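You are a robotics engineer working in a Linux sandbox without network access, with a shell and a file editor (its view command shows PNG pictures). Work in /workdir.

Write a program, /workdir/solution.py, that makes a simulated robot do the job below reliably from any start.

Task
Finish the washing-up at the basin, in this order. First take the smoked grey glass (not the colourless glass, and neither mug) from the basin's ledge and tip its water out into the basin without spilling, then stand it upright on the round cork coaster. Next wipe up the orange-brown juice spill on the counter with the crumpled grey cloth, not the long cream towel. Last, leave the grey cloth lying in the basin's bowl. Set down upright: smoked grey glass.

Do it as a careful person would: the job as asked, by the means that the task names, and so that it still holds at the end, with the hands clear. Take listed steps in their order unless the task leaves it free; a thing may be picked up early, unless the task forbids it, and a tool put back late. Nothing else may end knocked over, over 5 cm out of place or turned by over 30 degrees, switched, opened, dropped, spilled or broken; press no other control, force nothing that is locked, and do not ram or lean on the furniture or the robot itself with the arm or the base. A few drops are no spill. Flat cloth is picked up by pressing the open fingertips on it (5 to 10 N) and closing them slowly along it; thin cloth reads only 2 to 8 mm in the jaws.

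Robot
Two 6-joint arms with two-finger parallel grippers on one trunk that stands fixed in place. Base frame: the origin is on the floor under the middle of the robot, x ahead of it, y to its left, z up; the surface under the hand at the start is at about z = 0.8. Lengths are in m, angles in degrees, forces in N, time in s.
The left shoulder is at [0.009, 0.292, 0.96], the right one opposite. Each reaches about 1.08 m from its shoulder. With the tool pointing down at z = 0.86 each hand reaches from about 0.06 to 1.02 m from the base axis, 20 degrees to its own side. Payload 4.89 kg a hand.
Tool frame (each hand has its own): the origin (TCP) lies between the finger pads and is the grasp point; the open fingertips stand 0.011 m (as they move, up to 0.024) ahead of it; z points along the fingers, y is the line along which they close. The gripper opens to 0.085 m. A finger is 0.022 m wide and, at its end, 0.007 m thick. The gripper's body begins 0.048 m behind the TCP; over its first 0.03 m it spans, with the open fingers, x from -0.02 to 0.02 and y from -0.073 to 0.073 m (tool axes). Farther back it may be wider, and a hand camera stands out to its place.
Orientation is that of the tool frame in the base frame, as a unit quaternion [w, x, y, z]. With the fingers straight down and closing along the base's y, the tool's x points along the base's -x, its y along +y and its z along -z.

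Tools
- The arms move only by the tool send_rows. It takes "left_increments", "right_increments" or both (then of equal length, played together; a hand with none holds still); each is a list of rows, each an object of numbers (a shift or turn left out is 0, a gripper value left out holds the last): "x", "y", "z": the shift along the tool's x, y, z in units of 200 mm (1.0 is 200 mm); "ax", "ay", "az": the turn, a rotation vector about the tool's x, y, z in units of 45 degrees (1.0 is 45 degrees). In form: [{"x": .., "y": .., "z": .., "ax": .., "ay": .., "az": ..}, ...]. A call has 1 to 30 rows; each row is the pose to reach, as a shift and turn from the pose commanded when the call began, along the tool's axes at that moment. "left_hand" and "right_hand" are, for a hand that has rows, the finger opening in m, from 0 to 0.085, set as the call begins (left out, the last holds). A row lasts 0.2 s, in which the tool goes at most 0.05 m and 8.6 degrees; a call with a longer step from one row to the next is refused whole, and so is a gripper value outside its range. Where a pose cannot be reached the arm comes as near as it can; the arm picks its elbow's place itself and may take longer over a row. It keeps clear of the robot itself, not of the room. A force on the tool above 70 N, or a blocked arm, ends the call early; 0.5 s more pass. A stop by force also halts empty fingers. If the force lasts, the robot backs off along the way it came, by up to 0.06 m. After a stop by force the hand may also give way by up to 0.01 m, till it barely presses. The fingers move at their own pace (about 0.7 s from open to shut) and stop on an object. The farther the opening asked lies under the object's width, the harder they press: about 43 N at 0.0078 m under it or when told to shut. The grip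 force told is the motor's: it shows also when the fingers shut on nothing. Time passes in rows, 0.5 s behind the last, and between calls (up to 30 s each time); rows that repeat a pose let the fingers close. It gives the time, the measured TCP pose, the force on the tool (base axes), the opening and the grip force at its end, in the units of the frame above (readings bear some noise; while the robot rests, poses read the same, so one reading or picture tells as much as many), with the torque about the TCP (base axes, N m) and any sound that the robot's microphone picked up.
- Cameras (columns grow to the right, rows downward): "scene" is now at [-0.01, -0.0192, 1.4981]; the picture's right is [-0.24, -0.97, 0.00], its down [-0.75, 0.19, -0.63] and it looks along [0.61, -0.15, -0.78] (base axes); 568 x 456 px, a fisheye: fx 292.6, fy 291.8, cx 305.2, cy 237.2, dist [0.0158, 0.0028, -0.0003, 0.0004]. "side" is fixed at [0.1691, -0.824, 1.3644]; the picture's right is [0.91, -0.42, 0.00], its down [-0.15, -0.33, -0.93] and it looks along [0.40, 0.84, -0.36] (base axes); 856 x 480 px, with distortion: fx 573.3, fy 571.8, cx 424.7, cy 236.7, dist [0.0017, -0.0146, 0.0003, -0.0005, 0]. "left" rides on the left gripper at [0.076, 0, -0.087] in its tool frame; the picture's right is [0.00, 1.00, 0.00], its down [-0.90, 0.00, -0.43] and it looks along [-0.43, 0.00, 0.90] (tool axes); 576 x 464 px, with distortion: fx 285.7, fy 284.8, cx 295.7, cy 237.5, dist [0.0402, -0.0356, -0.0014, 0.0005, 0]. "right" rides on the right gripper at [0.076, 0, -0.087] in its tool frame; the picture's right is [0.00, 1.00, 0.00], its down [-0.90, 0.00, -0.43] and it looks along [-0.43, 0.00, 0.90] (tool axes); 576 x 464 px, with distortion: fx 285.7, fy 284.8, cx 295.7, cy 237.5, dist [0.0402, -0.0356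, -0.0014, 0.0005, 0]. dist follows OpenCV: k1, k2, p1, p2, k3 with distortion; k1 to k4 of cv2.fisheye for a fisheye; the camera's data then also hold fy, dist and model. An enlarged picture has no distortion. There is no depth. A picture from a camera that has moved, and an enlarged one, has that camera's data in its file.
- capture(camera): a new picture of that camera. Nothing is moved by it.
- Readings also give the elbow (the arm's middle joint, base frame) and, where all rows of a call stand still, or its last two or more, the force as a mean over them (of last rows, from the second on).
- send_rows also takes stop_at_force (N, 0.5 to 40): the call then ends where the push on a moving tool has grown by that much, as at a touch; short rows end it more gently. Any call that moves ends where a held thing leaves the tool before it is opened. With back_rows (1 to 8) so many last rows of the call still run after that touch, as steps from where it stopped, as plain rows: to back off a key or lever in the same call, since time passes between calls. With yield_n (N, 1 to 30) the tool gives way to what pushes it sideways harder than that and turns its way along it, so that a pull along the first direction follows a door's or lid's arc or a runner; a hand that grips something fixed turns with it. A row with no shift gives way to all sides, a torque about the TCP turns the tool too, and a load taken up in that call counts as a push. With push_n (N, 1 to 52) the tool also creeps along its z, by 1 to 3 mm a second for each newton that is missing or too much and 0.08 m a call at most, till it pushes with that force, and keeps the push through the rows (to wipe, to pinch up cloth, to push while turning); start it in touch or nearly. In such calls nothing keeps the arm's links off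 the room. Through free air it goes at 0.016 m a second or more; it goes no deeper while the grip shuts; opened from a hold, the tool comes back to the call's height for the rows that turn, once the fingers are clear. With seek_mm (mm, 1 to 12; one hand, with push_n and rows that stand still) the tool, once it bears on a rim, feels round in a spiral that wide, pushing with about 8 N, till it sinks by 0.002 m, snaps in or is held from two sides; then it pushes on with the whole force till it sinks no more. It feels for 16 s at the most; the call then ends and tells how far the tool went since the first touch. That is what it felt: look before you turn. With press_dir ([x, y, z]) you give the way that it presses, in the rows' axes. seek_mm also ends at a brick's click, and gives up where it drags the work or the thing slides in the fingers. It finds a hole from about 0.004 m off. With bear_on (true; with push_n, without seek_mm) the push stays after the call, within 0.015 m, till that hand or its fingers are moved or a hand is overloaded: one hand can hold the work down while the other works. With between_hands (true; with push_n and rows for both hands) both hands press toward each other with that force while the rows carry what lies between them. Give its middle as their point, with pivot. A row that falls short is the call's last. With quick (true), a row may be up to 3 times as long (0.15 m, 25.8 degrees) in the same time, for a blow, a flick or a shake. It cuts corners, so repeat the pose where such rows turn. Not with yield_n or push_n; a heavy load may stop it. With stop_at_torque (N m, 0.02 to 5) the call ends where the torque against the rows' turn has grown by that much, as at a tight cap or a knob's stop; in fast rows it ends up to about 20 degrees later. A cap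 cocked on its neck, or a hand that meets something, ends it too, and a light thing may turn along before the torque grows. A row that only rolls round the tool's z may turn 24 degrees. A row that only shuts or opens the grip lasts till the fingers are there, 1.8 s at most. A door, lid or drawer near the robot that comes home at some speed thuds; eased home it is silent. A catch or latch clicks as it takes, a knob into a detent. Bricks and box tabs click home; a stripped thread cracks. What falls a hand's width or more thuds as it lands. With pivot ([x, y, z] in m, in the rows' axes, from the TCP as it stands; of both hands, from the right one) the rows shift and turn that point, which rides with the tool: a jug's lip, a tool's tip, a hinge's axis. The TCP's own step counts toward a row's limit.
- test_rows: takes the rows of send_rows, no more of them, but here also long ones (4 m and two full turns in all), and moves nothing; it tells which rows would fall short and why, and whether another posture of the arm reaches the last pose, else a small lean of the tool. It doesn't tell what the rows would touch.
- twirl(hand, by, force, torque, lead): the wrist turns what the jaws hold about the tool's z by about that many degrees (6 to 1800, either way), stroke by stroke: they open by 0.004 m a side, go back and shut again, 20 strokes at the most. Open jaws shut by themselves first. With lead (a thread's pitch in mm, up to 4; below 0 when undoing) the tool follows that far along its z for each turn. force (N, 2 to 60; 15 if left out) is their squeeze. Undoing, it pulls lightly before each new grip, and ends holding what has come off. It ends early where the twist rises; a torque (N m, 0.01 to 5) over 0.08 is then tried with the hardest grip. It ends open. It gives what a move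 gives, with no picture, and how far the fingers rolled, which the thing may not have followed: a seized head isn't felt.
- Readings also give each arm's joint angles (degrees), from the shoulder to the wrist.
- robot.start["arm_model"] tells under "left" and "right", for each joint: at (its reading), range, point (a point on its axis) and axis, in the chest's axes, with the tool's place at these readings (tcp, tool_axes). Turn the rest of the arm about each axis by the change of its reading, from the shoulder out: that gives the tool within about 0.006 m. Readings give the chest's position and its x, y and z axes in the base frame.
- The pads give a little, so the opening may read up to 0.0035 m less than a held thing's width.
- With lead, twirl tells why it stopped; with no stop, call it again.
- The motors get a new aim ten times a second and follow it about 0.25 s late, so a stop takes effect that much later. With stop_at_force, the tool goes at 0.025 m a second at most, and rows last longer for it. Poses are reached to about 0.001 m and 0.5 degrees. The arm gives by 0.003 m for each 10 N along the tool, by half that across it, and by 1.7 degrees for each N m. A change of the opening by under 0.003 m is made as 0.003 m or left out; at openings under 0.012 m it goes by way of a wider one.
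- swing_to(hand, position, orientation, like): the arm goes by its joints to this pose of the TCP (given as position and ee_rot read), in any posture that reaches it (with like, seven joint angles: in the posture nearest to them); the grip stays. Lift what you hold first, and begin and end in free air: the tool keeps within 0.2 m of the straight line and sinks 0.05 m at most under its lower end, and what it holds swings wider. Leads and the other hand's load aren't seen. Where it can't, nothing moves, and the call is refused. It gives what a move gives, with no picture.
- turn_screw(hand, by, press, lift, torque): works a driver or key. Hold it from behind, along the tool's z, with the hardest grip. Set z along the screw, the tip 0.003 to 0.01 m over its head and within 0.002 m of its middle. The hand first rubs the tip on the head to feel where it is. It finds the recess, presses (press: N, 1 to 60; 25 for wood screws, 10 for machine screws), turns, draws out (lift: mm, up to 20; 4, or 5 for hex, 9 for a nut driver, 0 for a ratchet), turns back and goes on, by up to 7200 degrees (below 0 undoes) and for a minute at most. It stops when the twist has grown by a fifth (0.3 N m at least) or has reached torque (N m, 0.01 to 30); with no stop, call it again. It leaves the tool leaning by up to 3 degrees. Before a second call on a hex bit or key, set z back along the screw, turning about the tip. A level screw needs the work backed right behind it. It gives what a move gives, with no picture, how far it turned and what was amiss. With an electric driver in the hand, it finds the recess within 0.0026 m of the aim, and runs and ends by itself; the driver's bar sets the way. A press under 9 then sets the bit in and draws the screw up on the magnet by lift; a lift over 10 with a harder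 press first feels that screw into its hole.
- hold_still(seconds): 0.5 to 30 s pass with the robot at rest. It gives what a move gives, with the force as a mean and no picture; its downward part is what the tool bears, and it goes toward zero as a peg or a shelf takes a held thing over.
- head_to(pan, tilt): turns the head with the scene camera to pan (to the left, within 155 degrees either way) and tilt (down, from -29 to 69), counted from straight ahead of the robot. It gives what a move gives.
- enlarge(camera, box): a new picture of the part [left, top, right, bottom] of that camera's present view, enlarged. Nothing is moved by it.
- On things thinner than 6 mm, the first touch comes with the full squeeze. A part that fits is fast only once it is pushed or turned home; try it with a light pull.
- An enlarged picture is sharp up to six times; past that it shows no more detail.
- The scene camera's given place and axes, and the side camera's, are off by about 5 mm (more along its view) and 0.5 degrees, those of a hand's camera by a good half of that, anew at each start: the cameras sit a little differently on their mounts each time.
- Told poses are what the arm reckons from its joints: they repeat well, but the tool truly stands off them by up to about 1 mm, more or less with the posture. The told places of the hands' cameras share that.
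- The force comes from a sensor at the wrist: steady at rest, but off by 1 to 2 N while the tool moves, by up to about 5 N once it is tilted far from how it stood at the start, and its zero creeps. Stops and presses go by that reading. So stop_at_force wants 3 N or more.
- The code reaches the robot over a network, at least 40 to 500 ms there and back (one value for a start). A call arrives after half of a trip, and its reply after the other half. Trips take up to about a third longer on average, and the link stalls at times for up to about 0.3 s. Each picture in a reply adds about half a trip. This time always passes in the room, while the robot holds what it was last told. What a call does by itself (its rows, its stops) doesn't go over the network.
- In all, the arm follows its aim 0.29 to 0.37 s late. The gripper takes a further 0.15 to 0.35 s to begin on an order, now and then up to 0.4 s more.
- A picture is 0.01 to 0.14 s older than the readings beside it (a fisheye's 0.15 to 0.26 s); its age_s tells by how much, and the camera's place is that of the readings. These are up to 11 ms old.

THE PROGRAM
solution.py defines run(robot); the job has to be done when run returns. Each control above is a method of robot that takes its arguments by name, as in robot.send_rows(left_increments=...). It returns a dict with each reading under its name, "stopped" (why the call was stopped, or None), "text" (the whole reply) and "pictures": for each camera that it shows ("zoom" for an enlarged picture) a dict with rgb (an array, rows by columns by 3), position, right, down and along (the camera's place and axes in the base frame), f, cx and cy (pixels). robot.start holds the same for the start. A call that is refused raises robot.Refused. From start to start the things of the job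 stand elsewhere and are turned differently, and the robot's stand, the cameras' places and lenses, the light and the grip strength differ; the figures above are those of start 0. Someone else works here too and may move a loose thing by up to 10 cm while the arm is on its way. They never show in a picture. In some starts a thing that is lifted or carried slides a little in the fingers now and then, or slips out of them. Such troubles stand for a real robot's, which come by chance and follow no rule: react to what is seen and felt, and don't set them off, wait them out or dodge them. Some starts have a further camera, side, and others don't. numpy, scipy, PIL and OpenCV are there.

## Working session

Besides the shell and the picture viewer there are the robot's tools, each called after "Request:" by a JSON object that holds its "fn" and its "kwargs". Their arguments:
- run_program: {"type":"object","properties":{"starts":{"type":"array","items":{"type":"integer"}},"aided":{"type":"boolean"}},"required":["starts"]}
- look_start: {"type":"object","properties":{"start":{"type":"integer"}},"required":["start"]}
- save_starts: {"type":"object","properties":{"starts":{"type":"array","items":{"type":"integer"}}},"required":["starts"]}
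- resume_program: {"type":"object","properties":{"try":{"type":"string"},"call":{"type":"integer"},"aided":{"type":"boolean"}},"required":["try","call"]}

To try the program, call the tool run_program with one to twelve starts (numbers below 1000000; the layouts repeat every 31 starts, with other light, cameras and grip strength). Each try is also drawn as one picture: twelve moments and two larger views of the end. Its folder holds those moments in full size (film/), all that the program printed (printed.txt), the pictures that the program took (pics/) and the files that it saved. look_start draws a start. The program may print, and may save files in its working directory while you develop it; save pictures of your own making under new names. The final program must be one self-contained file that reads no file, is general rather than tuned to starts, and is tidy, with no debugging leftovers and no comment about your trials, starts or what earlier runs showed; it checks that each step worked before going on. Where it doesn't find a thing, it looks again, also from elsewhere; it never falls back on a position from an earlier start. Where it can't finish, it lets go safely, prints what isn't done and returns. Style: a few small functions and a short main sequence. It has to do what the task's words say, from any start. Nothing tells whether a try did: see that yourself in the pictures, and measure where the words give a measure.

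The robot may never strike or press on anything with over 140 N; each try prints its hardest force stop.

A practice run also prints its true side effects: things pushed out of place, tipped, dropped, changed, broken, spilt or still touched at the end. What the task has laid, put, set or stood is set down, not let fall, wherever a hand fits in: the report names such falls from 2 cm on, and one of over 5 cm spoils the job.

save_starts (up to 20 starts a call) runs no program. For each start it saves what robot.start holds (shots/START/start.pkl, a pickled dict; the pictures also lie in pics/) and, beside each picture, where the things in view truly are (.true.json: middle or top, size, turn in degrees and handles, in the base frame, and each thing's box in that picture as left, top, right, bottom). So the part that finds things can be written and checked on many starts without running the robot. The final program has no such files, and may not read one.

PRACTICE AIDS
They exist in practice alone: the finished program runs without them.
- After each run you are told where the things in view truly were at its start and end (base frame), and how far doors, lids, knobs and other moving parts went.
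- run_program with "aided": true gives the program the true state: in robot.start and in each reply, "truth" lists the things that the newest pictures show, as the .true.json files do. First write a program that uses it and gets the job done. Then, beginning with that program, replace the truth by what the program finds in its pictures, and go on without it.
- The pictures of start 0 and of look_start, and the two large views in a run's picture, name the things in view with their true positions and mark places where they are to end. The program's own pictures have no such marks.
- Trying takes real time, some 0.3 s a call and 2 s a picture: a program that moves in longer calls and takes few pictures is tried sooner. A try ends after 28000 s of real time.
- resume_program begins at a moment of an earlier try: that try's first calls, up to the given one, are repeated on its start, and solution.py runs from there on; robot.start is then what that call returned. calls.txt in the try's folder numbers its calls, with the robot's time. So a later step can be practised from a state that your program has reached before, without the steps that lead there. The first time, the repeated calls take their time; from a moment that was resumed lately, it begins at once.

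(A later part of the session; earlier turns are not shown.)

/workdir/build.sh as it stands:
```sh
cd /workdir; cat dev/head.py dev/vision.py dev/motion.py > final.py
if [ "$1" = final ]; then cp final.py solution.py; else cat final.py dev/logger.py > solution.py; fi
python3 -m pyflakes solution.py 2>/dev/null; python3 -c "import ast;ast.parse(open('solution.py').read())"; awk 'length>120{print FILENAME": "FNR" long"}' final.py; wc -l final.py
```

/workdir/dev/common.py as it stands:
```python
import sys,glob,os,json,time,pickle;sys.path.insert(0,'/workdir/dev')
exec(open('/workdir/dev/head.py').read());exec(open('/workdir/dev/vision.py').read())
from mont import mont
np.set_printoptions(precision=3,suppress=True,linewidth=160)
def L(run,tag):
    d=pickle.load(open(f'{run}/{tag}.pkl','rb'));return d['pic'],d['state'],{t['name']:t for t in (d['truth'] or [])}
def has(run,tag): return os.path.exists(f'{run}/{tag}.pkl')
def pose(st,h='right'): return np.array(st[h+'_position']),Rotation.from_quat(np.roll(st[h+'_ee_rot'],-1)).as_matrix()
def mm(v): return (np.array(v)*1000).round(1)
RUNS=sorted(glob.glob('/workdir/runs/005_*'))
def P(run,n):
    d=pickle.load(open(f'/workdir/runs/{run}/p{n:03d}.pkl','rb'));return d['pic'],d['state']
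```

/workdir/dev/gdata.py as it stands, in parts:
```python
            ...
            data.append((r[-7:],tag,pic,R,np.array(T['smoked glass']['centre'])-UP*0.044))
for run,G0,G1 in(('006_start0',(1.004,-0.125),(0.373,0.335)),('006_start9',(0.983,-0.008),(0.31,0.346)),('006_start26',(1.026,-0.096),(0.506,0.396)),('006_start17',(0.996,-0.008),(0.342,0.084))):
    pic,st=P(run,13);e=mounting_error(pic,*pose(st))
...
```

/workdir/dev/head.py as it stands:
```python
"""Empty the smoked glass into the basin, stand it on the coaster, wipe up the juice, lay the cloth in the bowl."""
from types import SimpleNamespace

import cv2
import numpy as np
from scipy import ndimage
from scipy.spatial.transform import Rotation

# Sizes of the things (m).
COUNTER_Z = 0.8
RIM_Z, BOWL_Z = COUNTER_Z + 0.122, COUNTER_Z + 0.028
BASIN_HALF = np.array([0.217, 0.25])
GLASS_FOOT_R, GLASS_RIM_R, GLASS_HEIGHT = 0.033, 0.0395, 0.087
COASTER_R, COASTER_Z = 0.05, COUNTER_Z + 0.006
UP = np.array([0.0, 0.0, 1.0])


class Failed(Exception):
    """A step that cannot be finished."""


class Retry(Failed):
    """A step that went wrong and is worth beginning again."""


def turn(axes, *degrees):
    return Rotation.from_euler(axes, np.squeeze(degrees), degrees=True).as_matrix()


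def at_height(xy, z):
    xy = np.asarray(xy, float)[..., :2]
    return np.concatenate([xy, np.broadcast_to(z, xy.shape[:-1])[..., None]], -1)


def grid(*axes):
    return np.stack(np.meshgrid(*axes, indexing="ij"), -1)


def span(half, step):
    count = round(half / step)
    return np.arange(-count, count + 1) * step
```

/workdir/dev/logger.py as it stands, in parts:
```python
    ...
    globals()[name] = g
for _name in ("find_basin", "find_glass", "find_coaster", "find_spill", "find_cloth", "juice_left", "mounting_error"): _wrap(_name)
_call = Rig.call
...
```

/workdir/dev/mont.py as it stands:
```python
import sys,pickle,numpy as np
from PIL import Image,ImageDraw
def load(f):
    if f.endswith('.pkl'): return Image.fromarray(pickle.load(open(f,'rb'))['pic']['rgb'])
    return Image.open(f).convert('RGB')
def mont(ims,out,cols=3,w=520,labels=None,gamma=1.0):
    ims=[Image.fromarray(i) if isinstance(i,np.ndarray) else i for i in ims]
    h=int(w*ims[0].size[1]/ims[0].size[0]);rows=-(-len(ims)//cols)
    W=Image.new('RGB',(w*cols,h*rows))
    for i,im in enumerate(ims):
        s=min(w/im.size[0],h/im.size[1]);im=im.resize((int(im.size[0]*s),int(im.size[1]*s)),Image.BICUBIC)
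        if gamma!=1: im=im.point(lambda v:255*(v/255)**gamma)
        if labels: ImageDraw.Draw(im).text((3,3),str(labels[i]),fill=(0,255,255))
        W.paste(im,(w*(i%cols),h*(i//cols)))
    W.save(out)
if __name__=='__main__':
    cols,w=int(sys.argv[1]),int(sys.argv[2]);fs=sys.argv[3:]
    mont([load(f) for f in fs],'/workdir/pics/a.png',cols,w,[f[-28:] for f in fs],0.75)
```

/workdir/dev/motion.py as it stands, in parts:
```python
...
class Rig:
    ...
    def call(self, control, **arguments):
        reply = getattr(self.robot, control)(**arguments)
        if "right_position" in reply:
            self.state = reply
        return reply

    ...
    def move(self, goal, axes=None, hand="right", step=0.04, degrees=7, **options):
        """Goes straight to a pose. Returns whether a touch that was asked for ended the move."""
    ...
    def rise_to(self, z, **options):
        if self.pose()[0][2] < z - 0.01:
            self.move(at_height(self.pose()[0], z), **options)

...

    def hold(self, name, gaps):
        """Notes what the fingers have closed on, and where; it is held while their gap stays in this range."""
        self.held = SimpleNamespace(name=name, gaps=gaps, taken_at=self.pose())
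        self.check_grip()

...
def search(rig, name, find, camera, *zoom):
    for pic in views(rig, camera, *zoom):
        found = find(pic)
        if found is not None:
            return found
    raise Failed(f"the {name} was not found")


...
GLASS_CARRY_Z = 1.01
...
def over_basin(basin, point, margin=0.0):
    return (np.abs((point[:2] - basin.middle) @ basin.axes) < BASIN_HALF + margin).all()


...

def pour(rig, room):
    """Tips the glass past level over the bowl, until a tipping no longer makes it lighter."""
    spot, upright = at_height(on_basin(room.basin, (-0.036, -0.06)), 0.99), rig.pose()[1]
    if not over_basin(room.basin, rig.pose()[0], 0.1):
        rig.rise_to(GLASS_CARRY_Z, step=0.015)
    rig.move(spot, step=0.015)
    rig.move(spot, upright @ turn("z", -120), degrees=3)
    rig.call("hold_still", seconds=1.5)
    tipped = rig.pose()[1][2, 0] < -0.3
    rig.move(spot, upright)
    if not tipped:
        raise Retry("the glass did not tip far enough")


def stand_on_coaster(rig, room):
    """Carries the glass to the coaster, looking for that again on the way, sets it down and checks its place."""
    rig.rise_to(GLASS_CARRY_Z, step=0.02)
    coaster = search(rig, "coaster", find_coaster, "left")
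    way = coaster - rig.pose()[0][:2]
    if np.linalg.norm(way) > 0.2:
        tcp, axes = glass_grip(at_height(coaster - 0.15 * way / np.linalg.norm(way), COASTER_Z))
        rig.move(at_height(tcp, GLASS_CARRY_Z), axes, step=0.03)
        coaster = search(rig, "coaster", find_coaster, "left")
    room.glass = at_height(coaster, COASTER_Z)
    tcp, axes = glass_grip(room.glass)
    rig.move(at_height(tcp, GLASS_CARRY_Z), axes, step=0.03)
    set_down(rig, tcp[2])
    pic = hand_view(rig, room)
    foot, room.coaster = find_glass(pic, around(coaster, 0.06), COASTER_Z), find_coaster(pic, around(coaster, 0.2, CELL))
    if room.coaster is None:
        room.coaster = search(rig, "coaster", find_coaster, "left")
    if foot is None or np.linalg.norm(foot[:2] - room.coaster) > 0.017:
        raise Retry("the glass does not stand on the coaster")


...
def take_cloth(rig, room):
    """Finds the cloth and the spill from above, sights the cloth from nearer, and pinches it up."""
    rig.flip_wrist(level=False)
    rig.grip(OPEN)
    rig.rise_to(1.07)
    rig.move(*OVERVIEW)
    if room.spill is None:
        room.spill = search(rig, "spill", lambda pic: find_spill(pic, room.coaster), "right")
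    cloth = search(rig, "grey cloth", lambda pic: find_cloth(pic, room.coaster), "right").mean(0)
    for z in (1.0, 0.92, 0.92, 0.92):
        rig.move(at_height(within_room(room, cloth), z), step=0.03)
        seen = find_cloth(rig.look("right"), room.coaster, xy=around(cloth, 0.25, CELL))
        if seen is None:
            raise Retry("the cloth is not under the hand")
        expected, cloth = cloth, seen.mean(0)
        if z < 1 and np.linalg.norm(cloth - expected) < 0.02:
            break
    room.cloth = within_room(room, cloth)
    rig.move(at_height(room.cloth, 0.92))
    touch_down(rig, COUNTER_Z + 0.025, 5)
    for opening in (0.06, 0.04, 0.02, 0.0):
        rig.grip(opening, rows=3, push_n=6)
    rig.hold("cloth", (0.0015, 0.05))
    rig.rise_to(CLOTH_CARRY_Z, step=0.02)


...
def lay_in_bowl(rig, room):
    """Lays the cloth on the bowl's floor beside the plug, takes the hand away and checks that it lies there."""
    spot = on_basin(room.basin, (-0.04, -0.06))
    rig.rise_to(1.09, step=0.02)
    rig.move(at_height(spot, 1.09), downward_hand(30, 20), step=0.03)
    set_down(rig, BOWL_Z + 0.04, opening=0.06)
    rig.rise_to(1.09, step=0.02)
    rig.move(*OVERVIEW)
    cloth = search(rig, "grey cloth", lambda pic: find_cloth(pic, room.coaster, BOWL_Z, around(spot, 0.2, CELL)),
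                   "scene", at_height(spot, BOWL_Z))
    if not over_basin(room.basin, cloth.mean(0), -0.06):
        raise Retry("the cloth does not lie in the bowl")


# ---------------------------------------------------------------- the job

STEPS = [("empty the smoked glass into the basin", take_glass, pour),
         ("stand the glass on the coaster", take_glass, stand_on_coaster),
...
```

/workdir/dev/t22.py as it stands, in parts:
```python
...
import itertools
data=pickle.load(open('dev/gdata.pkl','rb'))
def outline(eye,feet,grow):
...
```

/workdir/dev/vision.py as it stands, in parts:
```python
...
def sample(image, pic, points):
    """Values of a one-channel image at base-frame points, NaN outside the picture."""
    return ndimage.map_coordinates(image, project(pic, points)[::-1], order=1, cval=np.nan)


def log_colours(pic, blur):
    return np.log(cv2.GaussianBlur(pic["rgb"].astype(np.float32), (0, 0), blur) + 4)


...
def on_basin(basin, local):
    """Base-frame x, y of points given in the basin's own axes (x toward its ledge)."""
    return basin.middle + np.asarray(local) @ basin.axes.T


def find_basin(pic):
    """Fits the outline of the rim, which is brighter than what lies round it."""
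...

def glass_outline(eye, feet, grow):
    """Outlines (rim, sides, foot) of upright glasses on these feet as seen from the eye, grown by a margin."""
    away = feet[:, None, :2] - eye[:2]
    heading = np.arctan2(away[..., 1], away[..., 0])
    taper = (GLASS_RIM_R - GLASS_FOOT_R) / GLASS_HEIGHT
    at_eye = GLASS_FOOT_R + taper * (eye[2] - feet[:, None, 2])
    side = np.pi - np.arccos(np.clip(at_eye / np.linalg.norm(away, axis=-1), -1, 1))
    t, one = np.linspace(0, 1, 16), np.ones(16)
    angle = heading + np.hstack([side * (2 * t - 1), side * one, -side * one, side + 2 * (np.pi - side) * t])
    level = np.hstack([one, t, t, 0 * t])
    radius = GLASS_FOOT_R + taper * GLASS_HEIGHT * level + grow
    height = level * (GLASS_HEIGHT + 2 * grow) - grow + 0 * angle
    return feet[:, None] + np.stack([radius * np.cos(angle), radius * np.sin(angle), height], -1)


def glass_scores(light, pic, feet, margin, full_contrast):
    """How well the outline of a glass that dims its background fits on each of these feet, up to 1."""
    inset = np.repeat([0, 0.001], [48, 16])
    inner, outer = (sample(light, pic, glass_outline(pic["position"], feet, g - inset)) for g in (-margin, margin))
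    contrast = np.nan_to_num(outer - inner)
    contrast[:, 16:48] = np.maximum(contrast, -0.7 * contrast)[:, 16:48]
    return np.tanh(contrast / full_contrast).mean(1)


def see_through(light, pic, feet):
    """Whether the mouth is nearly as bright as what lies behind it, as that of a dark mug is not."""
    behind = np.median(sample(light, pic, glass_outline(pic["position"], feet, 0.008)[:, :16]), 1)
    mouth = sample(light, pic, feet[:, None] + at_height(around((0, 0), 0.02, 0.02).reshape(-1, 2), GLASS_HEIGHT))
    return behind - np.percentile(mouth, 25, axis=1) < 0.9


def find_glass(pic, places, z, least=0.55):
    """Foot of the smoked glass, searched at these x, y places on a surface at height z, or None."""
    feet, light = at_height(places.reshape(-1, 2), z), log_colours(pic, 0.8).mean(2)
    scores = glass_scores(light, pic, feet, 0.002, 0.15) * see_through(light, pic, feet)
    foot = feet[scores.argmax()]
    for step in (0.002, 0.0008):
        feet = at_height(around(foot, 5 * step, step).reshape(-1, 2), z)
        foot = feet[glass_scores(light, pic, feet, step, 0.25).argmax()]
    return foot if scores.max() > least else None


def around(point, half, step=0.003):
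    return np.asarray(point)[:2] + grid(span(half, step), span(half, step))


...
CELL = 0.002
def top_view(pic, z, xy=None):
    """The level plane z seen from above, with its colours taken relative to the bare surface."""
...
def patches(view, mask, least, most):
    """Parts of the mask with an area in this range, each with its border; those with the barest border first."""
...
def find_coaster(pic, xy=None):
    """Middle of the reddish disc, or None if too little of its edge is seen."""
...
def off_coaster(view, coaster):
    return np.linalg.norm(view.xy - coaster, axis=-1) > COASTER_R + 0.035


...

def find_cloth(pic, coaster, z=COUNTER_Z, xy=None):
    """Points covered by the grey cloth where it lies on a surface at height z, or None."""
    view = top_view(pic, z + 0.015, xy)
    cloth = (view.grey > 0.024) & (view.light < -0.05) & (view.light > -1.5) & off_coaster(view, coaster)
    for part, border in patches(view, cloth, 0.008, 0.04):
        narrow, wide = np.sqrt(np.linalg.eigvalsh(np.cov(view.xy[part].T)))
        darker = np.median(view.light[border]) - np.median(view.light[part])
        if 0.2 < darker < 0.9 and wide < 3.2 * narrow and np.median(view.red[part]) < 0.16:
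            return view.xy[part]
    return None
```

```bash
cd /workdir; python3 - <<'E'
s=open('dev/head.py').read().replace("0.033, 0.0395, 0.087","0.033, 0.0395, 0.088");open('dev/head.py','w').write(s)
s=open('dev/vision.py').read()
a=s.index('def glass_outline');b=s.index('def see_through')
s=s[:a]+'''def glass_outline(eye, feet, grow):
    """Edges (far rim, two sides, foot, near rim) of glasses on these feet as seen from the eye, grown by a margin."""
    away = feet[:, None, :2] - eye[:2]
    taper = (GLASS_RIM_R - GLASS_FOOT_R) / GLASS_HEIGHT
    at_eye = GLASS_FOOT_R + taper * (eye[2] - feet[:, None, 2])
    side = np.pi - np.arccos(np.clip(at_eye / np.linalg.norm(away, axis=-1), -1, 1))
    t, one = np.linspace(0, 1, 16), np.ones(16)
    near = (np.pi - side) * (2 * t - 1)
    angle = np.hstack([side * (2 * t - 1), side * one, -side * one, np.pi + near, np.pi + 0.8 * near])
    angle = angle + np.arctan2(away[..., 1], away[..., 0])
    level = np.hstack([one, t, t, 0 * t, one])
    grow = grow - np.repeat([0, 0.001, 0.001, 0.0013, -0.0005], 16)
    radius = GLASS_FOOT_R + taper * GLASS_HEIGHT * level + grow * np.repeat([1, 0], [64, 16])
    height = level * (GLASS_HEIGHT + 2 * grow) - grow + 0 * angle
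    return feet[:, None] + np.stack([radius * np.cos(angle), radius * np.sin(angle), height], -1)


def glass_scores(light, pic, feet, margin):
    """How well the edges of a glass that dims its background fit on each of these feet, from 0 to 1."""
    inner, outer = (sample(light, pic, glass_outline(pic["position"], feet, g)) for g in (-margin, margin))
    return np.tanh(np.fmax(outer - inner, 0) / 0.15).mean(1)


'''+s[b:]
s=s.replace("glass_scores(light, pic, feet, 0.002, 0.15)","glass_scores(light, pic, feet, 0.0025)").replace("glass_scores(light, pic, feet, step, 0.25)","glass_scores(light, pic, feet, step)").replace("least=0.55","least=0.5")
open('dev/vision.py','w').write(s)
E
cat > dev/t23.py <<'E'
from common import *
def best(pic,Pl,z):
    feet, light = at_height(Pl.reshape(-1, 2), z), log_colours(pic, 0.8).mean(2)
    s=glass_scores(light, pic, feet, 0.0025) * see_through(light, pic, feet);return feet,s
items=[(r[-7:],L(r,'s0')[0],L(r,'sz')[0],L(r,'sz')[2]['smoked glass']['centre']) for r in RUNS]+[(r,P(r,4)[0],P(r,6)[0],G) for r,G in(('006_start0',(1.004,-0.125)),('006_start9',(0.983,-0.008)),('006_start26',(1.026,-0.096)),('006_start17',(0.996,-0.008)))]
for n,s0,pic,G in items:
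    b=find_basin(s0);feet,s=best(pic,on_basin(b,grid(np.arange(0.115,0.215,0.003),span(0.25,0.003))),RIM_Z)
    f=feet[s.argmax()];far=np.abs(feet[:,1]-f[1])>0.04;print(n,mm(f[:2]-G[:2]),s.max().round(2),s[far].max().round(2),mm(feet[far][s[far].argmax()]-f)[:2])
o={}
for n,tag,pic,R,G in pickle.load(open('dev/gdata.pkl','rb')):
    Pl=around(G+[0.0011,0.0017,0],0.12);f=find_glass(pic,Pl,G[2]);feet,s=best(pic,Pl,G[2]);far=np.linalg.norm(feet-G,axis=1)>0.08
    o.setdefault(tag,[]).append([*mm(R.T@(f-G))[1:],s.max(),s[far].max()])
for k,v in o.items():print(k);print(np.array(v).T.round(2))
E
python3 dev/t23.py
```

```text
_start1 [-2.  1.] 0.74 0.59 [-42. 174.]
start11 [ -3. -14.] 0.83 0.6 [-15. 207.]
start13 [-12.  12.] 0.81 0.59 [-39. 171.]
start14 [ 32.1 -16.1] 0.77 0.62 [ -6.2 222.2]
start16 [-5.  5.] 0.79 0.59 [-36. 174.]
start18 [20. -8.] 0.78 0.61 [-39. 174.]
start26 [-2.1  1.2] 0.86 0.62 [-10.  192.3]
start27 [15. 10.] 0.77 0.62 [-48. 171.]
_start4 [17. -4.] 0.83 0.57 [-39. 216.]
_start5 [-31.  10.] 0.85 0.58 [  0. 201.]
_start7 [3. 2.] 0.81 0.6 [-15. 336.]
_start9 [-8.7  6.5] 0.84 0.57 [ 38.6 215.1]
006_start0 [15. -3.] 0.79 0.62 [-42. 177.]
006_start9 [-7.7  6.5] 0.86 0.57 [-30.7 201.9]
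006_start26 [-2.1  1.2] 0.86 0.62 [-10.  192.3]
006_start17 [-7.9 -1.9] 0.85 0.6 [-30.7 201.9]
r1
[[-2.3   0.2  -2.8   0.6  -0.6  -1.6  -1.2  -2.7   0.1  -0.5   1.5   0.9   1.1  -0.2   0.3 ]
 [ 1.5   1.9   0.8   0.7   2.9  -1.8  -1.7   0.3  -1.    0.7   2.   -1.    3.1  -2.1  -0.7 ]
 [ 0.71  0.75  0.7   0.67  0.72  0.73  0.7   0.79  0.75  0.69  0.76  0.69  0.76  0.76  0.79]
 [ 0.43  0.49  0.43  0.5   0.44  0.44  0.49  0.45  0.46  0.45  0.49  0.47  0.49  0.49  0.47]]
r3
[[-1.3   1.5  -1.6  -0.5  -0.8  -1.4  -0.5  -2.   -1.4  -2.4   0.7  -0.2   0.   -0.2  -0.1 ]
 [ 0.7   0.4   0.1  -1.4   0.4  -0.8  -1.2  -0.7  -1.7   1.4   0.3  -1.5   1.8  -2.1  -1.4 ]
 [ 0.76  0.77  0.71  0.64  0.8   0.76  0.71  0.78  0.74  0.72  0.78  0.77  0.78  0.81  0.75]
 [ 0.47  0.48  0.43  0.5   0.44  0.42  0.4   0.49  0.48  0.39  0.5   0.42  0.5   0.49  0.49]]
r9
[[-0.2  -0.    1.7   0.    1.4  -1.3  -0.   -1.7  -2.2  -0.1   0.8   1.4 ]
 [ 0.2  -0.1  -0.3  -1.   -2.4  -1.2  -0.9   1.5   2.4   3.2  -2.4  -1.1 ]
 [ 0.75  0.72  0.77  0.68  0.8   0.78  0.78  0.75  0.59  0.7   0.69  0.68]
 [ 0.4   0.34  0.37  0.37  0.32  0.3   0.58  0.39  0.36  0.36  0.36  0.43]]
```

```bash
cd /workdir; python3 - <<'E'
s=open('dev/vision.py').read()
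s=s.replace("least=0.5)","least=0.52)")
a=s.index('def find_cloth')
s=s[:a]+'''def find_cloth(pic, coaster, xy=None):
    """Middle of the grey cloth on the counter, or None."""
    view = top_view(pic, COUNTER_Z + 0.015, xy)
    cloth = (view.grey > 0.024) & (view.light < -0.05) & (view.light > -1.5) & off_coaster(view, coaster)
    for part, border in patches(view, cloth, 0.008, 0.04):
        narrow, wide = np.sqrt(np.linalg.eigvalsh(np.cov(view.xy[part].T)))
        darker = np.median(view.light[border]) - np.median(view.light[part])
        if 0.2 < darker < 0.9 and wide < 3.2 * narrow and np.median(view.red[part]) < 0.16:
            return view.xy[part].mean(0)
    return None


def find_cloth_in_bowl(pic, basin):
    """Middle of the cloth where it shows dark on the bowl's floor, or None."""
    view = top_view(pic, BOWL_Z + 0.015, on_basin(basin, grid(np.arange(-0.16, 0.09, CELL), span(0.22, CELL))))
    return next((view.xy[part].mean(0) for part, _ in patches(view, view.light < -0.3, 0.007, 0.04)), None)
'''
open('dev/vision.py','w').write(s)
s=open('dev/motion.py').read()
s=s.replace(", 0.68)",", 0.67)")
a=s.index('def pour');b=s.index('def stand_on')
s=s[:a]+'''def pour(rig, room):
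    """Tips the glass well past level over the bowl; a second time if it was not felt to get lighter."""
    spot, upright = at_height(on_basin(room.basin, (-0.036, -0.06)), 0.99), rig.pose()[1]
    if not over_basin(room.basin, rig.pose()[0], 0.1):
        rig.rise_to(GLASS_CARRY_Z, step=0.015)
    rig.move(spot, step=0.015)
    weight = rig.load()
    for _ in range(2):
        rig.move(spot, upright @ turn("z", -120), degrees=3)
        tipped = rig.call("hold_still", seconds=1.5) and rig.pose()[1][2, 0] < -0.3
        rig.move(spot, upright)
        if not tipped:
            raise Retry("the glass did not tip far enough")
        if rig.load() < weight - 0.2:
            return


'''+s[b:]
s=s.replace('''    def hold(self''','''    def load(self):
        return -self.call("hold_still", seconds=1.0)["right_mean force"][2]

    def hold(self''')
s=s.replace('''    foot, room.coaster = find_glass(pic, around(coaster, 0.06), COASTER_Z), find_coaster(pic, around(coaster, 0.2, CELL))
''','''    foot = find_glass(pic, around(coaster, 0.02), COASTER_Z, 0.45)
    room.coaster = find_coaster(pic, around(coaster, 0.2, CELL))
''')
s=s.replace('''find_cloth(pic, room.coaster), "right").mean(0)''','''find_cloth(pic, room.coaster), "right")''').replace("xy=around(cloth","around(cloth").replace("expected, cloth = cloth, seen.mean(0)","expected, cloth = cloth, seen")
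a=s.index('    cloth = search(rig, "grey cloth", lambda pic: find_cloth(pic, room.coaster, BOWL_Z');b=s.index('\n\n# ---------------------------------------------------------------- the job')
s=s[:a]+'''    search(rig, "cloth in the bowl", lambda pic: find_cloth_in_bowl(pic, room.basin), "scene", at_height(spot, BOWL_Z))
'''+s[b:]
open('dev/motion.py','w').write(s)
s=open('dev/logger.py').read().replace('"find_cloth", ','"find_cloth", "find_cloth_in_bowl", ');open('dev/logger.py','w').write(s)
E
sh build.sh; cat > dev/t24.py <<'E'
from common import *
for r in('006_start9','006_start17','006_start26'):
    b=find_basin(P(r,4)[0]);print(r,[find_cloth_in_bowl(P(r,n)[0],b) for n in(4,6,87,88,91,94,101) if os.path.exists(f'runs/{r}/p{n:03d}.pkl')])
E
python3 dev/t24.py
```

```text
621 final.py
006_start9 [None, None, array([0.775, 0.164]), array([0.771, 0.16 ]), array([0.771, 0.161]), array([0.77 , 0.116]), array([0.759, 0.179])]
006_start17 [None, None, array([0.786, 0.146]), array([0.782, 0.143])]
006_start26 [None, None, array([0.842, 0.053]), array([0.838, 0.05 ]), array([0.837, 0.049]), None, array([0.832, 0.005])]
```

Request:
{"fn": "run_program", "kwargs": {"starts": [31,33,34,37,39,41,43,46,50,51,52,53]}}

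```text
start 31: the program ran to its end; ended at 206 s after 90 calls; force stops 0; side effects: none; picture: runs/007_start31/film.png
truly, at the start (base frame, m): smoked glass middle [1.004, -0.125, 0.966], turned -90.0 degrees; basin middle [0.831, 0.05, 0.861], turned -90.0 degrees; coaster middle [0.376, 0.332, 0.803], turned 151.0 degrees; cleaning cloth middle [0.685, -0.332, 0.815], its own corners [[0.628, -0.324, 0.822], [0.712, -0.346, 0.834], [0.745, -0.263, 0.804], [0.665, -0.257, 0.813]], 41% lying open; basin bowl top [0.795, 0.05, 0.828], turned -90.0 degrees
truly, at the end (base frame, m): smoked glass middle [0.381, 0.332, 0.85], turned -36.0 degrees; basin middle [0.831, 0.05, 0.861], turned -90.0 degrees; coaster middle [0.376, 0.332, 0.803], turned 151.0 degrees; cleaning cloth middle [0.808, -0.007, 0.847], its own corners [[0.83, -0.051, 0.831], [0.867, -0.067, 0.831], [0.779, 0.053, 0.831], [0.754, -0.022, 0.83]], 33% lying open; basin bowl top [0.795, 0.05, 0.828], turned -90.0 degrees; dish soap pump middle [0.839, -0.558, 0.968], slid to -0.0 (shut 0.0, open 0.014)
truly, parts that move: dish soap pump slides from 0 (shut) to 14 (open) mm: -0 at the start, -0 to -0 on the way, -0 at the end; tap lever turns from 0 (shut) to 24 (open) degrees: -0 at the start, -0 to -0 on the way, -0 at the end; tap heat collar turns from -45 (shut) to 45 (open) degrees: -33 at the start, -33 to -33 on the way, -33 at the end; pop-up plug slides from 0 (shut) to 11 (open) mm: -0 at the start, -0 to -0 on the way, -0 at the end; top left vanity drawer slides from 0 (shut) to 465 (open) mm: 0 at the start, 0 to 0 on the way, 0 at the end; second left vanity drawer slides from 0 (shut) to 465 (open) mm: 0 at the start, 0 to 0 on the way, 0 at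 the end; hand wash pump slides from 0 (shut) to 14 (open) mm: -0 at the start, -0 to -0 on the way, -0 at the end; top right vanity drawer slides from 0 (shut) to 465 (open) mm: 0 at the start, 0 to 0 on the way, 0 at the end

start 33: the program ran to its end; ended at 174 s after 90 calls; force stops 0; side effects: none; picture: runs/007_start33/film.png
truly, at the start (base frame, m): smoked glass middle [1.004, -0.025, 0.966], turned -90.0 degrees; basin middle [0.831, 0.15, 0.861], turned -90.0 degrees; coaster middle [0.336, 0.166, 0.803], turned -153.0 degrees; cleaning cloth middle [0.685, -0.232, 0.815], its own corners [[0.628, -0.224, 0.822], [0.712, -0.246, 0.834], [0.746, -0.163, 0.804], [0.665, -0.157, 0.813]], 41% lying open; basin bowl top [0.795, 0.15, 0.828], turned -90.0 degrees
truly, at the end (base frame, m): smoked glass middle [0.33, 0.159, 0.85], turned -38.0 degrees; basin middle [0.831, 0.15, 0.861], turned -90.0 degrees; coaster middle [0.336, 0.166, 0.803], turned -153.0 degrees; cleaning cloth middle [0.806, 0.093, 0.845], its own corners [[0.818, 0.016, 0.832], [0.83, 0.096, 0.877], [0.877, 0.196, 0.831], [0.749, 0.113, 0.832]], 38% lying open; basin bowl top [0.795, 0.15, 0.828], turned -90.0 degrees; dish soap pump middle [0.839, -0.458, 0.968], slid to -0.0 (shut 0.0, open 0.014); dish soap bottle middle [0.841, -0.462, 0.874], turned -152.0 degrees
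truly, parts that move: dish soap pump slides from 0 (shut) to 14 (open) mm: -0 at the start, -0 to -0 on the way, -0 at the end; tap lever turns from 0 (shut) to 24 (open) degrees: -0 at the start, -0 to -0 on the way, -0 at the end; tap heat collar turns from -45 (shut) to 45 (open) degrees: -33 at the start, -33 to -33 on the way, -33 at the end; pop-up plug slides from 0 (shut) to 11 (open) mm: -0 at the start, -0 to -0 on the way, -0 at the end; hand wash pump slides from 0 (shut) to 14 (open) mm: -0 at the start, -0 to -0 on the way, -0 at the end; top right vanity drawer slides from 0 (shut) to 465 (open) mm: 0 at the start, 0 to 0 on the way, 0 at the end; second right vanity drawer slides from 0 (shut) to 465 (open) mm: 0 at the start, 0 to 0 on the way, 0 at the end; third right vanity drawer slides from 0 (shut) to 465 (open) mm: 0 at the start, 0 to 0 on the way, 0 at the end

start 34: the program ran to its end; ended at 173 s after 91 calls; force stops 0; side effects: none; picture: runs/007_start34/film.png
truly, at the start (base frame, m): smoked glass middle [1.004, -0.025, 0.966], turned -90.0 degrees; basin middle [0.831, 0.15, 0.861], turned -90.0 degrees; coaster middle [0.446, 0.182, 0.803], turned 165.0 degrees; cleaning cloth middle [0.685, -0.232, 0.815], its own corners [[0.628, -0.224, 0.822], [0.712, -0.246, 0.834], [0.746, -0.163, 0.804], [0.665, -0.157, 0.813]], 41% lying open; basin bowl top [0.795, 0.15, 0.828], turned -90.0 degrees
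truly, at the end (base frame, m): smoked glass middle [0.449, 0.181, 0.85], turned -54.0 degrees; basin middle [0.831, 0.15, 0.861], turned -90.0 degrees; coaster middle [0.446, 0.182, 0.803], turned 166.0 degrees; cleaning cloth middle [0.784, 0.078, 0.846], its own corners [[0.761, -0.028, 0.831], [0.795, 0.093, 0.875], [0.807, 0.136, 0.839], [0.739, 0.092, 0.831]], 29% lying open; basin bowl top [0.795, 0.15, 0.828], turned -90.0 degrees; dish soap pump middle [0.839, -0.458, 0.968], slid to -0.0 (shut 0.0, open 0.014); dish soap bottle middle [0.841, -0.462, 0.874], turned -152.0 degrees
truly, parts that move: dish soap pump slides from 0 (shut) to 14 (open) mm: -0 at the start, -0 to -0 on the way, -0 at the end; tap lever turns from 0 (shut) to 24 (open) degrees: -0 at the start, -0 to -0 on the way, -0 at the end; tap heat collar turns from -45 (shut) to 45 (open) degrees: -33 at the start, -33 to -33 on the way, -33 at the end; pop-up plug slides from 0 (shut) to 11 (open) mm: -0 at the start, -0 to -0 on the way, -0 at the end; hand wash pump slides from 0 (shut) to 14 (open) mm: -0 at the start, -0 to -0 on the way, -0 at the end; top right vanity drawer slides from 0 (shut) to 465 (open) mm: 0 at the start, 0 to 0 on the way, 0 at the end; second right vanity drawer slides from 0 (shut) to 465 (open) mm: 0 at the start, 0 to 0 on the way, 0 at the end; third right vanity drawer slides from 0 (shut) to 465 (open) mm: 0 at the start, 0 to 0 on the way, 0 at the end

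start 37: the program ran to its end; ended at 180 s after 90 calls; force stops 0; side effects: none; picture: runs/007_start37/film.png
truly, at the start (base frame, m): smoked glass middle [1.004, -0.025, 0.966], turned -90.0 degrees; basin middle [0.831, 0.15, 0.861], turned -90.0 degrees; coaster middle [0.383, 0.194, 0.803], turned -155.0 degrees; cleaning cloth middle [0.685, -0.232, 0.815], its own corners [[0.628, -0.224, 0.822], [0.712, -0.246, 0.834], [0.746, -0.163, 0.804], [0.665, -0.157, 0.813]], 41% lying open; basin bowl top [0.795, 0.15, 0.828], turned -90.0 degrees
truly, at the end (base frame, m): smoked glass middle [0.376, 0.196, 0.85], turned -46.0 degrees; basin middle [0.831, 0.15, 0.861], turned -90.0 degrees; coaster middle [0.383, 0.194, 0.803], turned -155.0 degrees; cleaning cloth middle [0.803, 0.113, 0.846], its own corners [[0.809, 0.03, 0.831], [0.831, 0.101, 0.88], [0.83, 0.234, 0.831], [0.742, 0.114, 0.831]], 40% lying open; basin bowl top [0.795, 0.15, 0.828], turned -90.0 degrees; dish soap pump middle [0.839, -0.458, 0.968], slid to -0.0 (shut 0.0, open 0.014); dish soap bottle middle [0.841, -0.462, 0.874], turned -152.0 degrees
truly, parts that move: dish soap pump slides from 0 (shut) to 14 (open) mm: -0 at the start, -0 to -0 on the way, -0 at the end; tap lever turns from 0 (shut) to 24 (open) degrees: -0 at the start, -0 to -0 on the way, -0 at the end; tap heat collar turns from -45 (shut) to 45 (open) degrees: -33 at the start, -33 to -33 on the way, -33 at the end; pop-up plug slides from 0 (shut) to 11 (open) mm: -0 at the start, -0 to -0 on the way, -0 at the end; hand wash pump slides from 0 (shut) to 14 (open) mm: -0 at the start, -0 to -0 on the way, -0 at the end; top right vanity drawer slides from 0 (shut) to 465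 (open) mm: 0 at the start, 0 to 0 on the way, 0 at the end; second right vanity drawer slides from 0 (shut) to 465 (open) mm: 0 at the start, 0 to 0 on the way, 0 at the end; third right vanity drawer slides from 0 (shut) to 465 (open) mm: 0 at the start, 0 to 0 on the way, 0 at the end

start 39: the program ran to its end; ended at 179 s after 90 calls; force stops 0; side effects: none; picture: runs/007_start39/film.png
truly, at the start (base frame, m): smoked glass middle [1.004, -0.025, 0.966], turned -90.0 degrees; basin middle [0.831, 0.15, 0.861], turned -90.0 degrees; coaster middle [0.413, 0.268, 0.803], turned -44.0 degrees; cleaning cloth middle [0.685, -0.232, 0.815], its own corners [[0.628, -0.224, 0.822], [0.712, -0.246, 0.834], [0.746, -0.163, 0.804], [0.665, -0.157, 0.813]], 41% lying open; basin bowl top [0.795, 0.15, 0.828], turned -90.0 degrees
truly, at the end (base frame, m): smoked glass middle [0.416, 0.272, 0.85], turned -45.0 degrees; basin middle [0.831, 0.15, 0.861], turned -90.0 degrees; coaster middle [0.413, 0.268, 0.803], turned -44.0 degrees; cleaning cloth middle [0.795, 0.085, 0.847], its own corners [[0.769, -0.012, 0.831], [0.815, 0.084, 0.882], [0.842, 0.15, 0.846], [0.733, 0.118, 0.832]], 29% lying open; basin bowl top [0.795, 0.15, 0.828], turned -90.0 degrees; dish soap pump middle [0.839, -0.458, 0.968], slid to -0.0 (shut 0.0, open 0.014); dish soap bottle middle [0.841, -0.462, 0.874], turned -152.0 degrees
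truly, parts that move: dish soap pump slides from 0 (shut) to 14 (open) mm: -0 at the start, -0 to -0 on the way, -0 at the end; tap lever turns from 0 (shut) to 24 (open) degrees: -0 at the start, -0 to -0 on the way, -0 at the end; tap heat collar turns from -45 (shut) to 45 (open) degrees: -33 at the start, -33 to -33 on the way, -33 at the end; pop-up plug slides from 0 (shut) to 11 (open) mm: -0 at the start, -0 to -0 on the way, -0 at the end; hand wash pump slides from 0 (shut) to 14 (open) mm: -0 at the start, -0 to -0 on the way, -0 at the end; top right vanity drawer slides from 0 (shut) to 465 (open) mm: 0 at the start, 0 to 0 on the way, 0 at the end; second right vanity drawer slides from 0 (shut) to 465 (open) mm: 0 at the start, 0 to 0 on the way, 0 at the end; third right vanity drawer slides from 0 (shut) to 465 (open) mm: 0 at the start, 0 to 0 on the way, 0 at the end

start 41: the program ran to its end; ended at 175 s after 90 calls; force stops 0; side effects: none; picture: runs/007_start41/film.png
truly, at the start (base frame, m): smoked glass middle [1.004, -0.025, 0.966], turned -90.0 degrees; basin middle [0.831, 0.15, 0.861], turned -90.0 degrees; coaster middle [0.424, 0.151, 0.803], turned 96.0 degrees; cleaning cloth middle [0.685, -0.232, 0.815], its own corners [[0.628, -0.224, 0.822], [0.712, -0.246, 0.834], [0.746, -0.163, 0.804], [0.665, -0.157, 0.813]], 41% lying open; basin bowl top [0.795, 0.15, 0.828], turned -90.0 degrees
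truly, at the end (base frame, m): smoked glass middle [0.426, 0.149, 0.85], turned -55.0 degrees; basin middle [0.831, 0.15, 0.861], turned -90.0 degrees; coaster middle [0.424, 0.151, 0.803], turned 96.0 degrees; cleaning cloth middle [0.783, 0.09, 0.844], its own corners [[0.792, -0.012, 0.831], [0.838, 0.01, 0.832], [0.803, 0.145, 0.832], [0.746, 0.137, 0.832]], 44% lying open; basin bowl top [0.795, 0.15, 0.828], turned -90.0 degrees; dish soap pump middle [0.839, -0.458, 0.968], slid to -0.0 (shut 0.0, open 0.014); dish soap bottle middle [0.841, -0.462, 0.874], turned -152.0 degrees
truly, parts that move: dish soap pump slides from 0 (shut) to 14 (open) mm: -0 at the start, -0 to -0 on the way, -0 at the end; tap lever turns from 0 (shut) to 24 (open) degrees: -0 at the start, -0 to -0 on the way, -0 at the end; tap heat collar turns from -45 (shut) to 45 (open) degrees: -33 at the start, -33 to -33 on the way, -33 at the end; pop-up plug slides from 0 (shut) to 11 (open) mm: -0 at the start, -0 to -0 on the way, -0 at the end; hand wash pump slides from 0 (shut) to 14 (open) mm: -0 at the start, -0 to -0 on the way, -0 at the end; top right vanity drawer slides from 0 (shut) to 465 (open) mm: 0 at the start, 0 to 0 on the way, 0 at the end; second right vanity drawer slides from 0 (shut) to 465 (open) mm: 0 at the start, 0 to 0 on the way, 0 at the end; third right vanity drawer slides from 0 (shut) to 465 (open) mm: 0 at the start, 0 to 0 on the way, 0 at the end

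start 43: the program ran to its end; ended at 187 s after 90 calls; force stops 0; side effects: none; picture: runs/007_start43/film.png
truly, at the start (base frame, m): smoked glass middle [0.985, -0.097, 0.966], turned -92.0 degrees; basin middle [0.831, 0.1, 0.861], turned -90.0 degrees; coaster middle [0.441, 0.369, 0.803], turned 147.0 degrees; cleaning cloth middle [0.685, -0.282, 0.815], its own corners [[0.628, -0.274, 0.822], [0.712, -0.296, 0.834], [0.746, -0.213, 0.804], [0.665, -0.207, 0.813]], 41% lying open; basin bowl top [0.795, 0.1, 0.828], turned -90.0 degrees
truly, at the end (base frame, m): smoked glass middle [0.444, 0.364, 0.85], turned -47.0 degrees; basin middle [0.831, 0.1, 0.861], turned -90.0 degrees; coaster middle [0.441, 0.369, 0.803], turned 147.0 degrees; cleaning cloth middle [0.799, 0.051, 0.848], its own corners [[0.792, -0.041, 0.84], [0.835, 0.04, 0.874], [0.831, 0.126, 0.845], [0.708, 0.088, 0.833]], 34% lying open; basin bowl top [0.795, 0.1, 0.828], turned -90.0 degrees; dish soap pump middle [0.839, -0.508, 0.968], slid to -0.0 (shut 0.0, open 0.014); dish soap bottle middle [0.841, -0.512, 0.874], turned -152.0 degrees
truly, parts that move: dish soap pump slides from 0 (shut) to 14 (open) mm: -0 at the start, -0 to -0 on the way, -0 at the end; tap lever turns from 0 (shut) to 24 (open) degrees: -0 at the start, -0 to -0 on the way, -0 at the end; tap heat collar turns from -45 (shut) to 45 (open) degrees: -33 at the start, -33 to -33 on the way, -33 at the end; pop-up plug slides from 0 (shut) to 11 (open) mm: -0 at the start, -0 to -0 on the way, -0 at the end; hand wash pump slides from 0 (shut) to 14 (open) mm: -0 at the start, -0 to -0 on the way, -0 at the end; top left vanity drawer slides from 0 (shut) to 465 (open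) mm: 0 at the start, 0 to 0 on the way, 0 at the end; second left vanity drawer slides from 0 (shut) to 465 (open) mm: 0 at the start, 0 to 0 on the way, 0 at the end; top right vanity drawer slides from 0 (shut) to 465 (open) mm: 0 at the start, 0 to 0 on the way, 0 at the end

start 46: the program ran to its end; ended at 206 s after 90 calls; force stops 0; side effects: none; picture: runs/007_start46/film.png
truly, at the start (base frame, m): smoked glass middle [0.985, -0.052, 0.966], turned -26.0 degrees; basin middle [0.831, 0.15, 0.861], turned -90.0 degrees; coaster middle [0.478, 0.219, 0.803], turned 54.0 degrees; cleaning cloth middle [0.685, -0.232, 0.815], its own corners [[0.628, -0.224, 0.822], [0.712, -0.246, 0.834], [0.746, -0.163, 0.804], [0.665, -0.157, 0.813]], 41% lying open; basin bowl top [0.795, 0.15, 0.828], turned -90.0 degrees
truly, at the end (base frame, m): smoked glass middle [0.478, 0.221, 0.85], turned 6.0 degrees; basin middle [0.831, 0.15, 0.861], turned -90.0 degrees; coaster middle [0.478, 0.219, 0.803], turned 54.0 degrees; cleaning cloth middle [0.804, 0.09, 0.847], its own corners [[0.763, -0.012, 0.831], [0.821, 0.091, 0.88], [0.882, 0.171, 0.831], [0.733, 0.106, 0.833]], 31% lying open; basin bowl top [0.795, 0.15, 0.828], turned -90.0 degrees; dish soap pump middle [0.839, -0.458, 0.968], slid to -0.0 (shut 0.0, open 0.014); dish soap bottle middle [0.841, -0.462, 0.874], turned -152.0 degrees
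truly, parts that move: dish soap pump slides from 0 (shut) to 14 (open) mm: -0 at the start, -0 to -0 on the way, -0 at the end; tap lever turns from 0 (shut) to 24 (open) degrees: -0 at the start, -0 to -0 on the way, -0 at the end; tap heat collar turns from -45 (shut) to 45 (open) degrees: -33 at the start, -33 to -33 on the way, -33 at the end; hand wash pump slides from 0 (shut) to 14 (open) mm: -0 at the start, -0 to -0 on the way, -0 at the end; pop-up plug slides from 0 (shut) to 11 (open) mm: -0 at the start, -0 to -0 on the way, -0 at the end; top left vanity drawer slides from 0 (shut) to 465 (open) mm: 0 at the start, 0 to 0 on the way, 0 at the end; top right vanity drawer slides from 0 (shut) to 465 (open) mm: 0 at the start, 0 to 0 on the way, 0 at the end; second right vanity drawer slides from 0 (shut) to 465 (open) mm: 0 at the start, 0 to 0 on the way, 0 at the end

start 50: the program ran to its end; ended at 206 s after 95 calls; force stops 0; side effects: none; picture: runs/007_start50/film.png
truly, at the start (base frame, m): smoked glass middle [1.004, -0.025, 0.966], turned -90.0 degrees; basin middle [0.831, 0.15, 0.861], turned -90.0 degrees; coaster middle [0.437, 0.294, 0.803], turned 109.0 degrees; cleaning cloth middle [0.685, -0.232, 0.815], its own corners [[0.628, -0.224, 0.822], [0.712, -0.246, 0.834], [0.746, -0.163, 0.804], [0.665, -0.157, 0.813]], 41% lying open; basin bowl top [0.795, 0.15, 0.828], turned -90.0 degrees
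truly, at the end (base frame, m): smoked glass middle [0.439, 0.288, 0.85], turned -51.0 degrees; basin middle [0.831, 0.15, 0.861], turned -90.0 degrees; coaster middle [0.437, 0.294, 0.803], turned 109.0 degrees; cleaning cloth middle [0.81, 0.101, 0.846], its own corners [[0.813, 0.003, 0.831], [0.869, 0.031, 0.831], [0.869, 0.174, 0.831], [0.761, 0.16, 0.834]], 39% lying open; basin bowl top [0.795, 0.15, 0.828], turned -90.0 degrees; dish soap pump middle [0.839, -0.458, 0.968], slid to -0.0 (shut 0.0, open 0.014); dish soap bottle middle [0.841, -0.462, 0.874], turned -152.0 degrees
truly, parts that move: dish soap pump slides from 0 (shut) to 14 (open) mm: -0 at the start, -0 to -0 on the way, -0 at the end; tap lever turns from 0 (shut) to 24 (open) degrees: -0 at the start, -0 to -0 on the way, -0 at the end; tap heat collar turns from -45 (shut) to 45 (open) degrees: -33 at the start, -33 to -33 on the way, -33 at the end; pop-up plug slides from 0 (shut) to 11 (open) mm: -0 at the start, -0 to -0 on the way, -0 at the end; hand wash pump slides from 0 (shut) to 14 (open) mm: -0 at the start, -0 to -0 on the way, -0 at the end; top left vanity drawer slides from 0 (shut) to 465 (open) mm: 0 at the start, 0 to 0 on the way, 0 at the end; second left vanity drawer slides from 0 (shut) to 465 (open) mm: 0 at the start, 0 to 0 on the way, 0 at the end; top right vanity drawer slides from 0 (shut) to 465 (open) mm: 0 at the start, 0 to 0 on the way, 0 at the end

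start 51: the program ran to its end; ended at 201 s after 90 calls; force stops 0; side effects: none; picture: runs/007_start51/film.png
truly, at the start (base frame, m): smoked glass middle [1.004, -0.075, 0.966], turned -90.0 degrees; basin middle [0.831, 0.1, 0.861], turned -90.0 degrees; coaster middle [0.399, 0.247, 0.803], turned -15.0 degrees; cleaning cloth middle [0.685, -0.282, 0.815], its own corners [[0.628, -0.274, 0.822], [0.712, -0.296, 0.834], [0.746, -0.213, 0.804], [0.665, -0.207, 0.813]], 41% lying open; basin bowl top [0.795, 0.1, 0.828], turned -90.0 degrees
truly, at the end (base frame, m): smoked glass middle [0.398, 0.251, 0.85], turned -39.0 degrees; basin middle [0.831, 0.1, 0.861], turned -90.0 degrees; coaster middle [0.399, 0.247, 0.803], turned -15.0 degrees; cleaning cloth middle [0.795, 0.053, 0.848], its own corners [[0.744, -0.005, 0.866], [0.831, 0.046, 0.878], [0.818, 0.084, 0.843], [0.736, 0.053, 0.831]], 31% lying open; basin bowl top [0.795, 0.1, 0.828], turned -90.0 degrees; dish soap pump middle [0.839, -0.508, 0.968], slid to -0.0 (shut 0.0, open 0.014); dish soap bottle middle [0.841, -0.512, 0.874], turned -152.0 degrees
truly, parts that move: dish soap pump slides from 0 (shut) to 14 (open) mm: -0 at the start, -0 to -0 on the way, -0 at the end; tap lever turns from 0 (shut) to 24 (open) degrees: -0 at the start, -0 to -0 on the way, -0 at the end; tap heat collar turns from -45 (shut) to 45 (open) degrees: -33 at the start, -33 to -33 on the way, -33 at the end; pop-up plug slides from 0 (shut) to 11 (open) mm: -0 at the start, -0 to -0 on the way, -0 at the end; top left vanity drawer slides from 0 (shut) to 465 (open) mm: 0 at the start, 0 to 0 on the way, 0 at the end; second left vanity drawer slides from 0 (shut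) to 465 (open) mm: 0 at the start, 0 to 0 on the way, 0 at the end; hand wash pump slides from 0 (shut) to 14 (open) mm: -0 at the start, -0 to -0 on the way, -0 at the end; top right vanity drawer slides from 0 (shut) to 465 (open) mm: 0 at the start, 0 to 0 on the way, 0 at the end

start 52: the program ran to its end; ended at 183 s after 90 calls; force stops 0; side effects: none; picture: runs/007_start52/film.png
truly, at the start (base frame, m): smoked glass middle [1.004, -0.075, 0.966], turned -90.0 degrees; basin middle [0.831, 0.1, 0.861], turned -90.0 degrees; coaster middle [0.472, 0.336, 0.803], turned 176.0 degrees; cleaning cloth middle [0.685, -0.282, 0.815], its own corners [[0.628, -0.274, 0.822], [0.712, -0.296, 0.834], [0.746, -0.213, 0.804], [0.665, -0.207, 0.813]], 41% lying open; basin bowl top [0.795, 0.1, 0.828], turned -90.0 degrees
truly, at the end (base frame, m): smoked glass middle [0.469, 0.339, 0.85], turned -42.0 degrees; basin middle [0.831, 0.1, 0.861], turned -90.0 degrees; coaster middle [0.472, 0.336, 0.803], turned 176.0 degrees; cleaning cloth middle [0.784, 0.04, 0.847], its own corners [[0.801, -0.024, 0.832], [0.827, 0.03, 0.883], [0.77, 0.077, 0.833], [0.735, 0.049, 0.831]], 31% lying open; basin bowl top [0.795, 0.1, 0.828], turned -90.0 degrees; dish soap pump middle [0.839, -0.508, 0.968], slid to -0.0 (shut 0.0, open 0.014); dish soap bottle middle [0.841, -0.512, 0.874], turned -152.0 degrees
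truly, parts that move: dish soap pump slides from 0 (shut) to 14 (open) mm: -0 at the start, -0 to -0 on the way, -0 at the end; tap lever turns from 0 (shut) to 24 (open) degrees: -0 at the start, -0 to -0 on the way, -0 at the end; tap heat collar turns from -45 (shut) to 45 (open) degrees: -33 at the start, -33 to -33 on the way, -33 at the end; pop-up plug slides from 0 (shut) to 11 (open) mm: -0 at the start, -0 to -0 on the way, -0 at the end; hand wash pump slides from 0 (shut) to 14 (open) mm: -0 at the start, -0 to -0 on the way, -0 at the end; top left vanity drawer slides from 0 (shut) to 465 (open) mm: 0 at the start, 0 to 0 on the way, 0 at the end; second left vanity drawer slides from 0 (shut) to 465 (open) mm: 0 at the start, 0 to 0 on the way, 0 at the end; top right vanity drawer slides from 0 (shut) to 465 (open) mm: 0 at the start, 0 to 0 on the way, 0 at the end

start 53: the program ran to its end; ended at 177 s after 88 calls; force stops 0; side effects: none; picture: runs/007_start53/film.png
truly, at the start (base frame, m): smoked glass middle [1.004, -0.025, 0.966], turned -90.0 degrees; basin middle [0.831, 0.15, 0.861], turned -90.0 degrees; coaster middle [0.432, 0.115, 0.803], turned 81.0 degrees; cleaning cloth middle [0.685, -0.232, 0.815], its own corners [[0.628, -0.224, 0.822], [0.712, -0.246, 0.834], [0.746, -0.163, 0.804], [0.665, -0.157, 0.813]], 41% lying open; basin bowl top [0.795, 0.15, 0.828], turned -90.0 degrees
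truly, at the end (base frame, m): smoked glass middle [0.431, 0.115, 0.85], turned -57.0 degrees; basin middle [0.831, 0.15, 0.861], turned -90.0 degrees; coaster middle [0.432, 0.115, 0.803], turned 81.0 degrees; cleaning cloth middle [0.792, 0.086, 0.844], its own corners [[0.781, -0.031, 0.831], [0.814, 0.083, 0.881], [0.805, 0.137, 0.837], [0.758, 0.143, 0.836]], 40% lying open; basin bowl top [0.795, 0.15, 0.828], turned -90.0 degrees; dish soap pump middle [0.839, -0.458, 0.968], slid to -0.0 (shut 0.0, open 0.014); dish soap bottle middle [0.841, -0.462, 0.874], turned -152.0 degrees
truly, parts that move: dish soap pump slides from 0 (shut) to 14 (open) mm: -0 at the start, -0 to -0 on the way, -0 at the end; tap lever turns from 0 (shut) to 24 (open) degrees: -0 at the start, -0 to -0 on the way, -0 at the end; tap heat collar turns from -45 (shut) to 45 (open) degrees: -33 at the start, -33 to -33 on the way, -33 at the end; pop-up plug slides from 0 (shut) to 11 (open) mm: -0 at the start, -0 to -0 on the way, -0 at the end; hand wash pump slides from 0 (shut) to 14 (open) mm: -0 at the start, -0 to -0 on the way, -0 at the end; top right vanity drawer slides from 0 (shut) to 465 (open) mm: 0 at the start, 0 to 0 on the way, 0 at the end; second right vanity drawer slides from 0 (shut) to 465 (open) mm: 0 at the start, 0 to 0 on the way, 0 at the end; third right vanity drawer slides from 0 (shut) to 465 (open) mm: 0 at the start, 0 to 0 on the way, 0 at the end
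```

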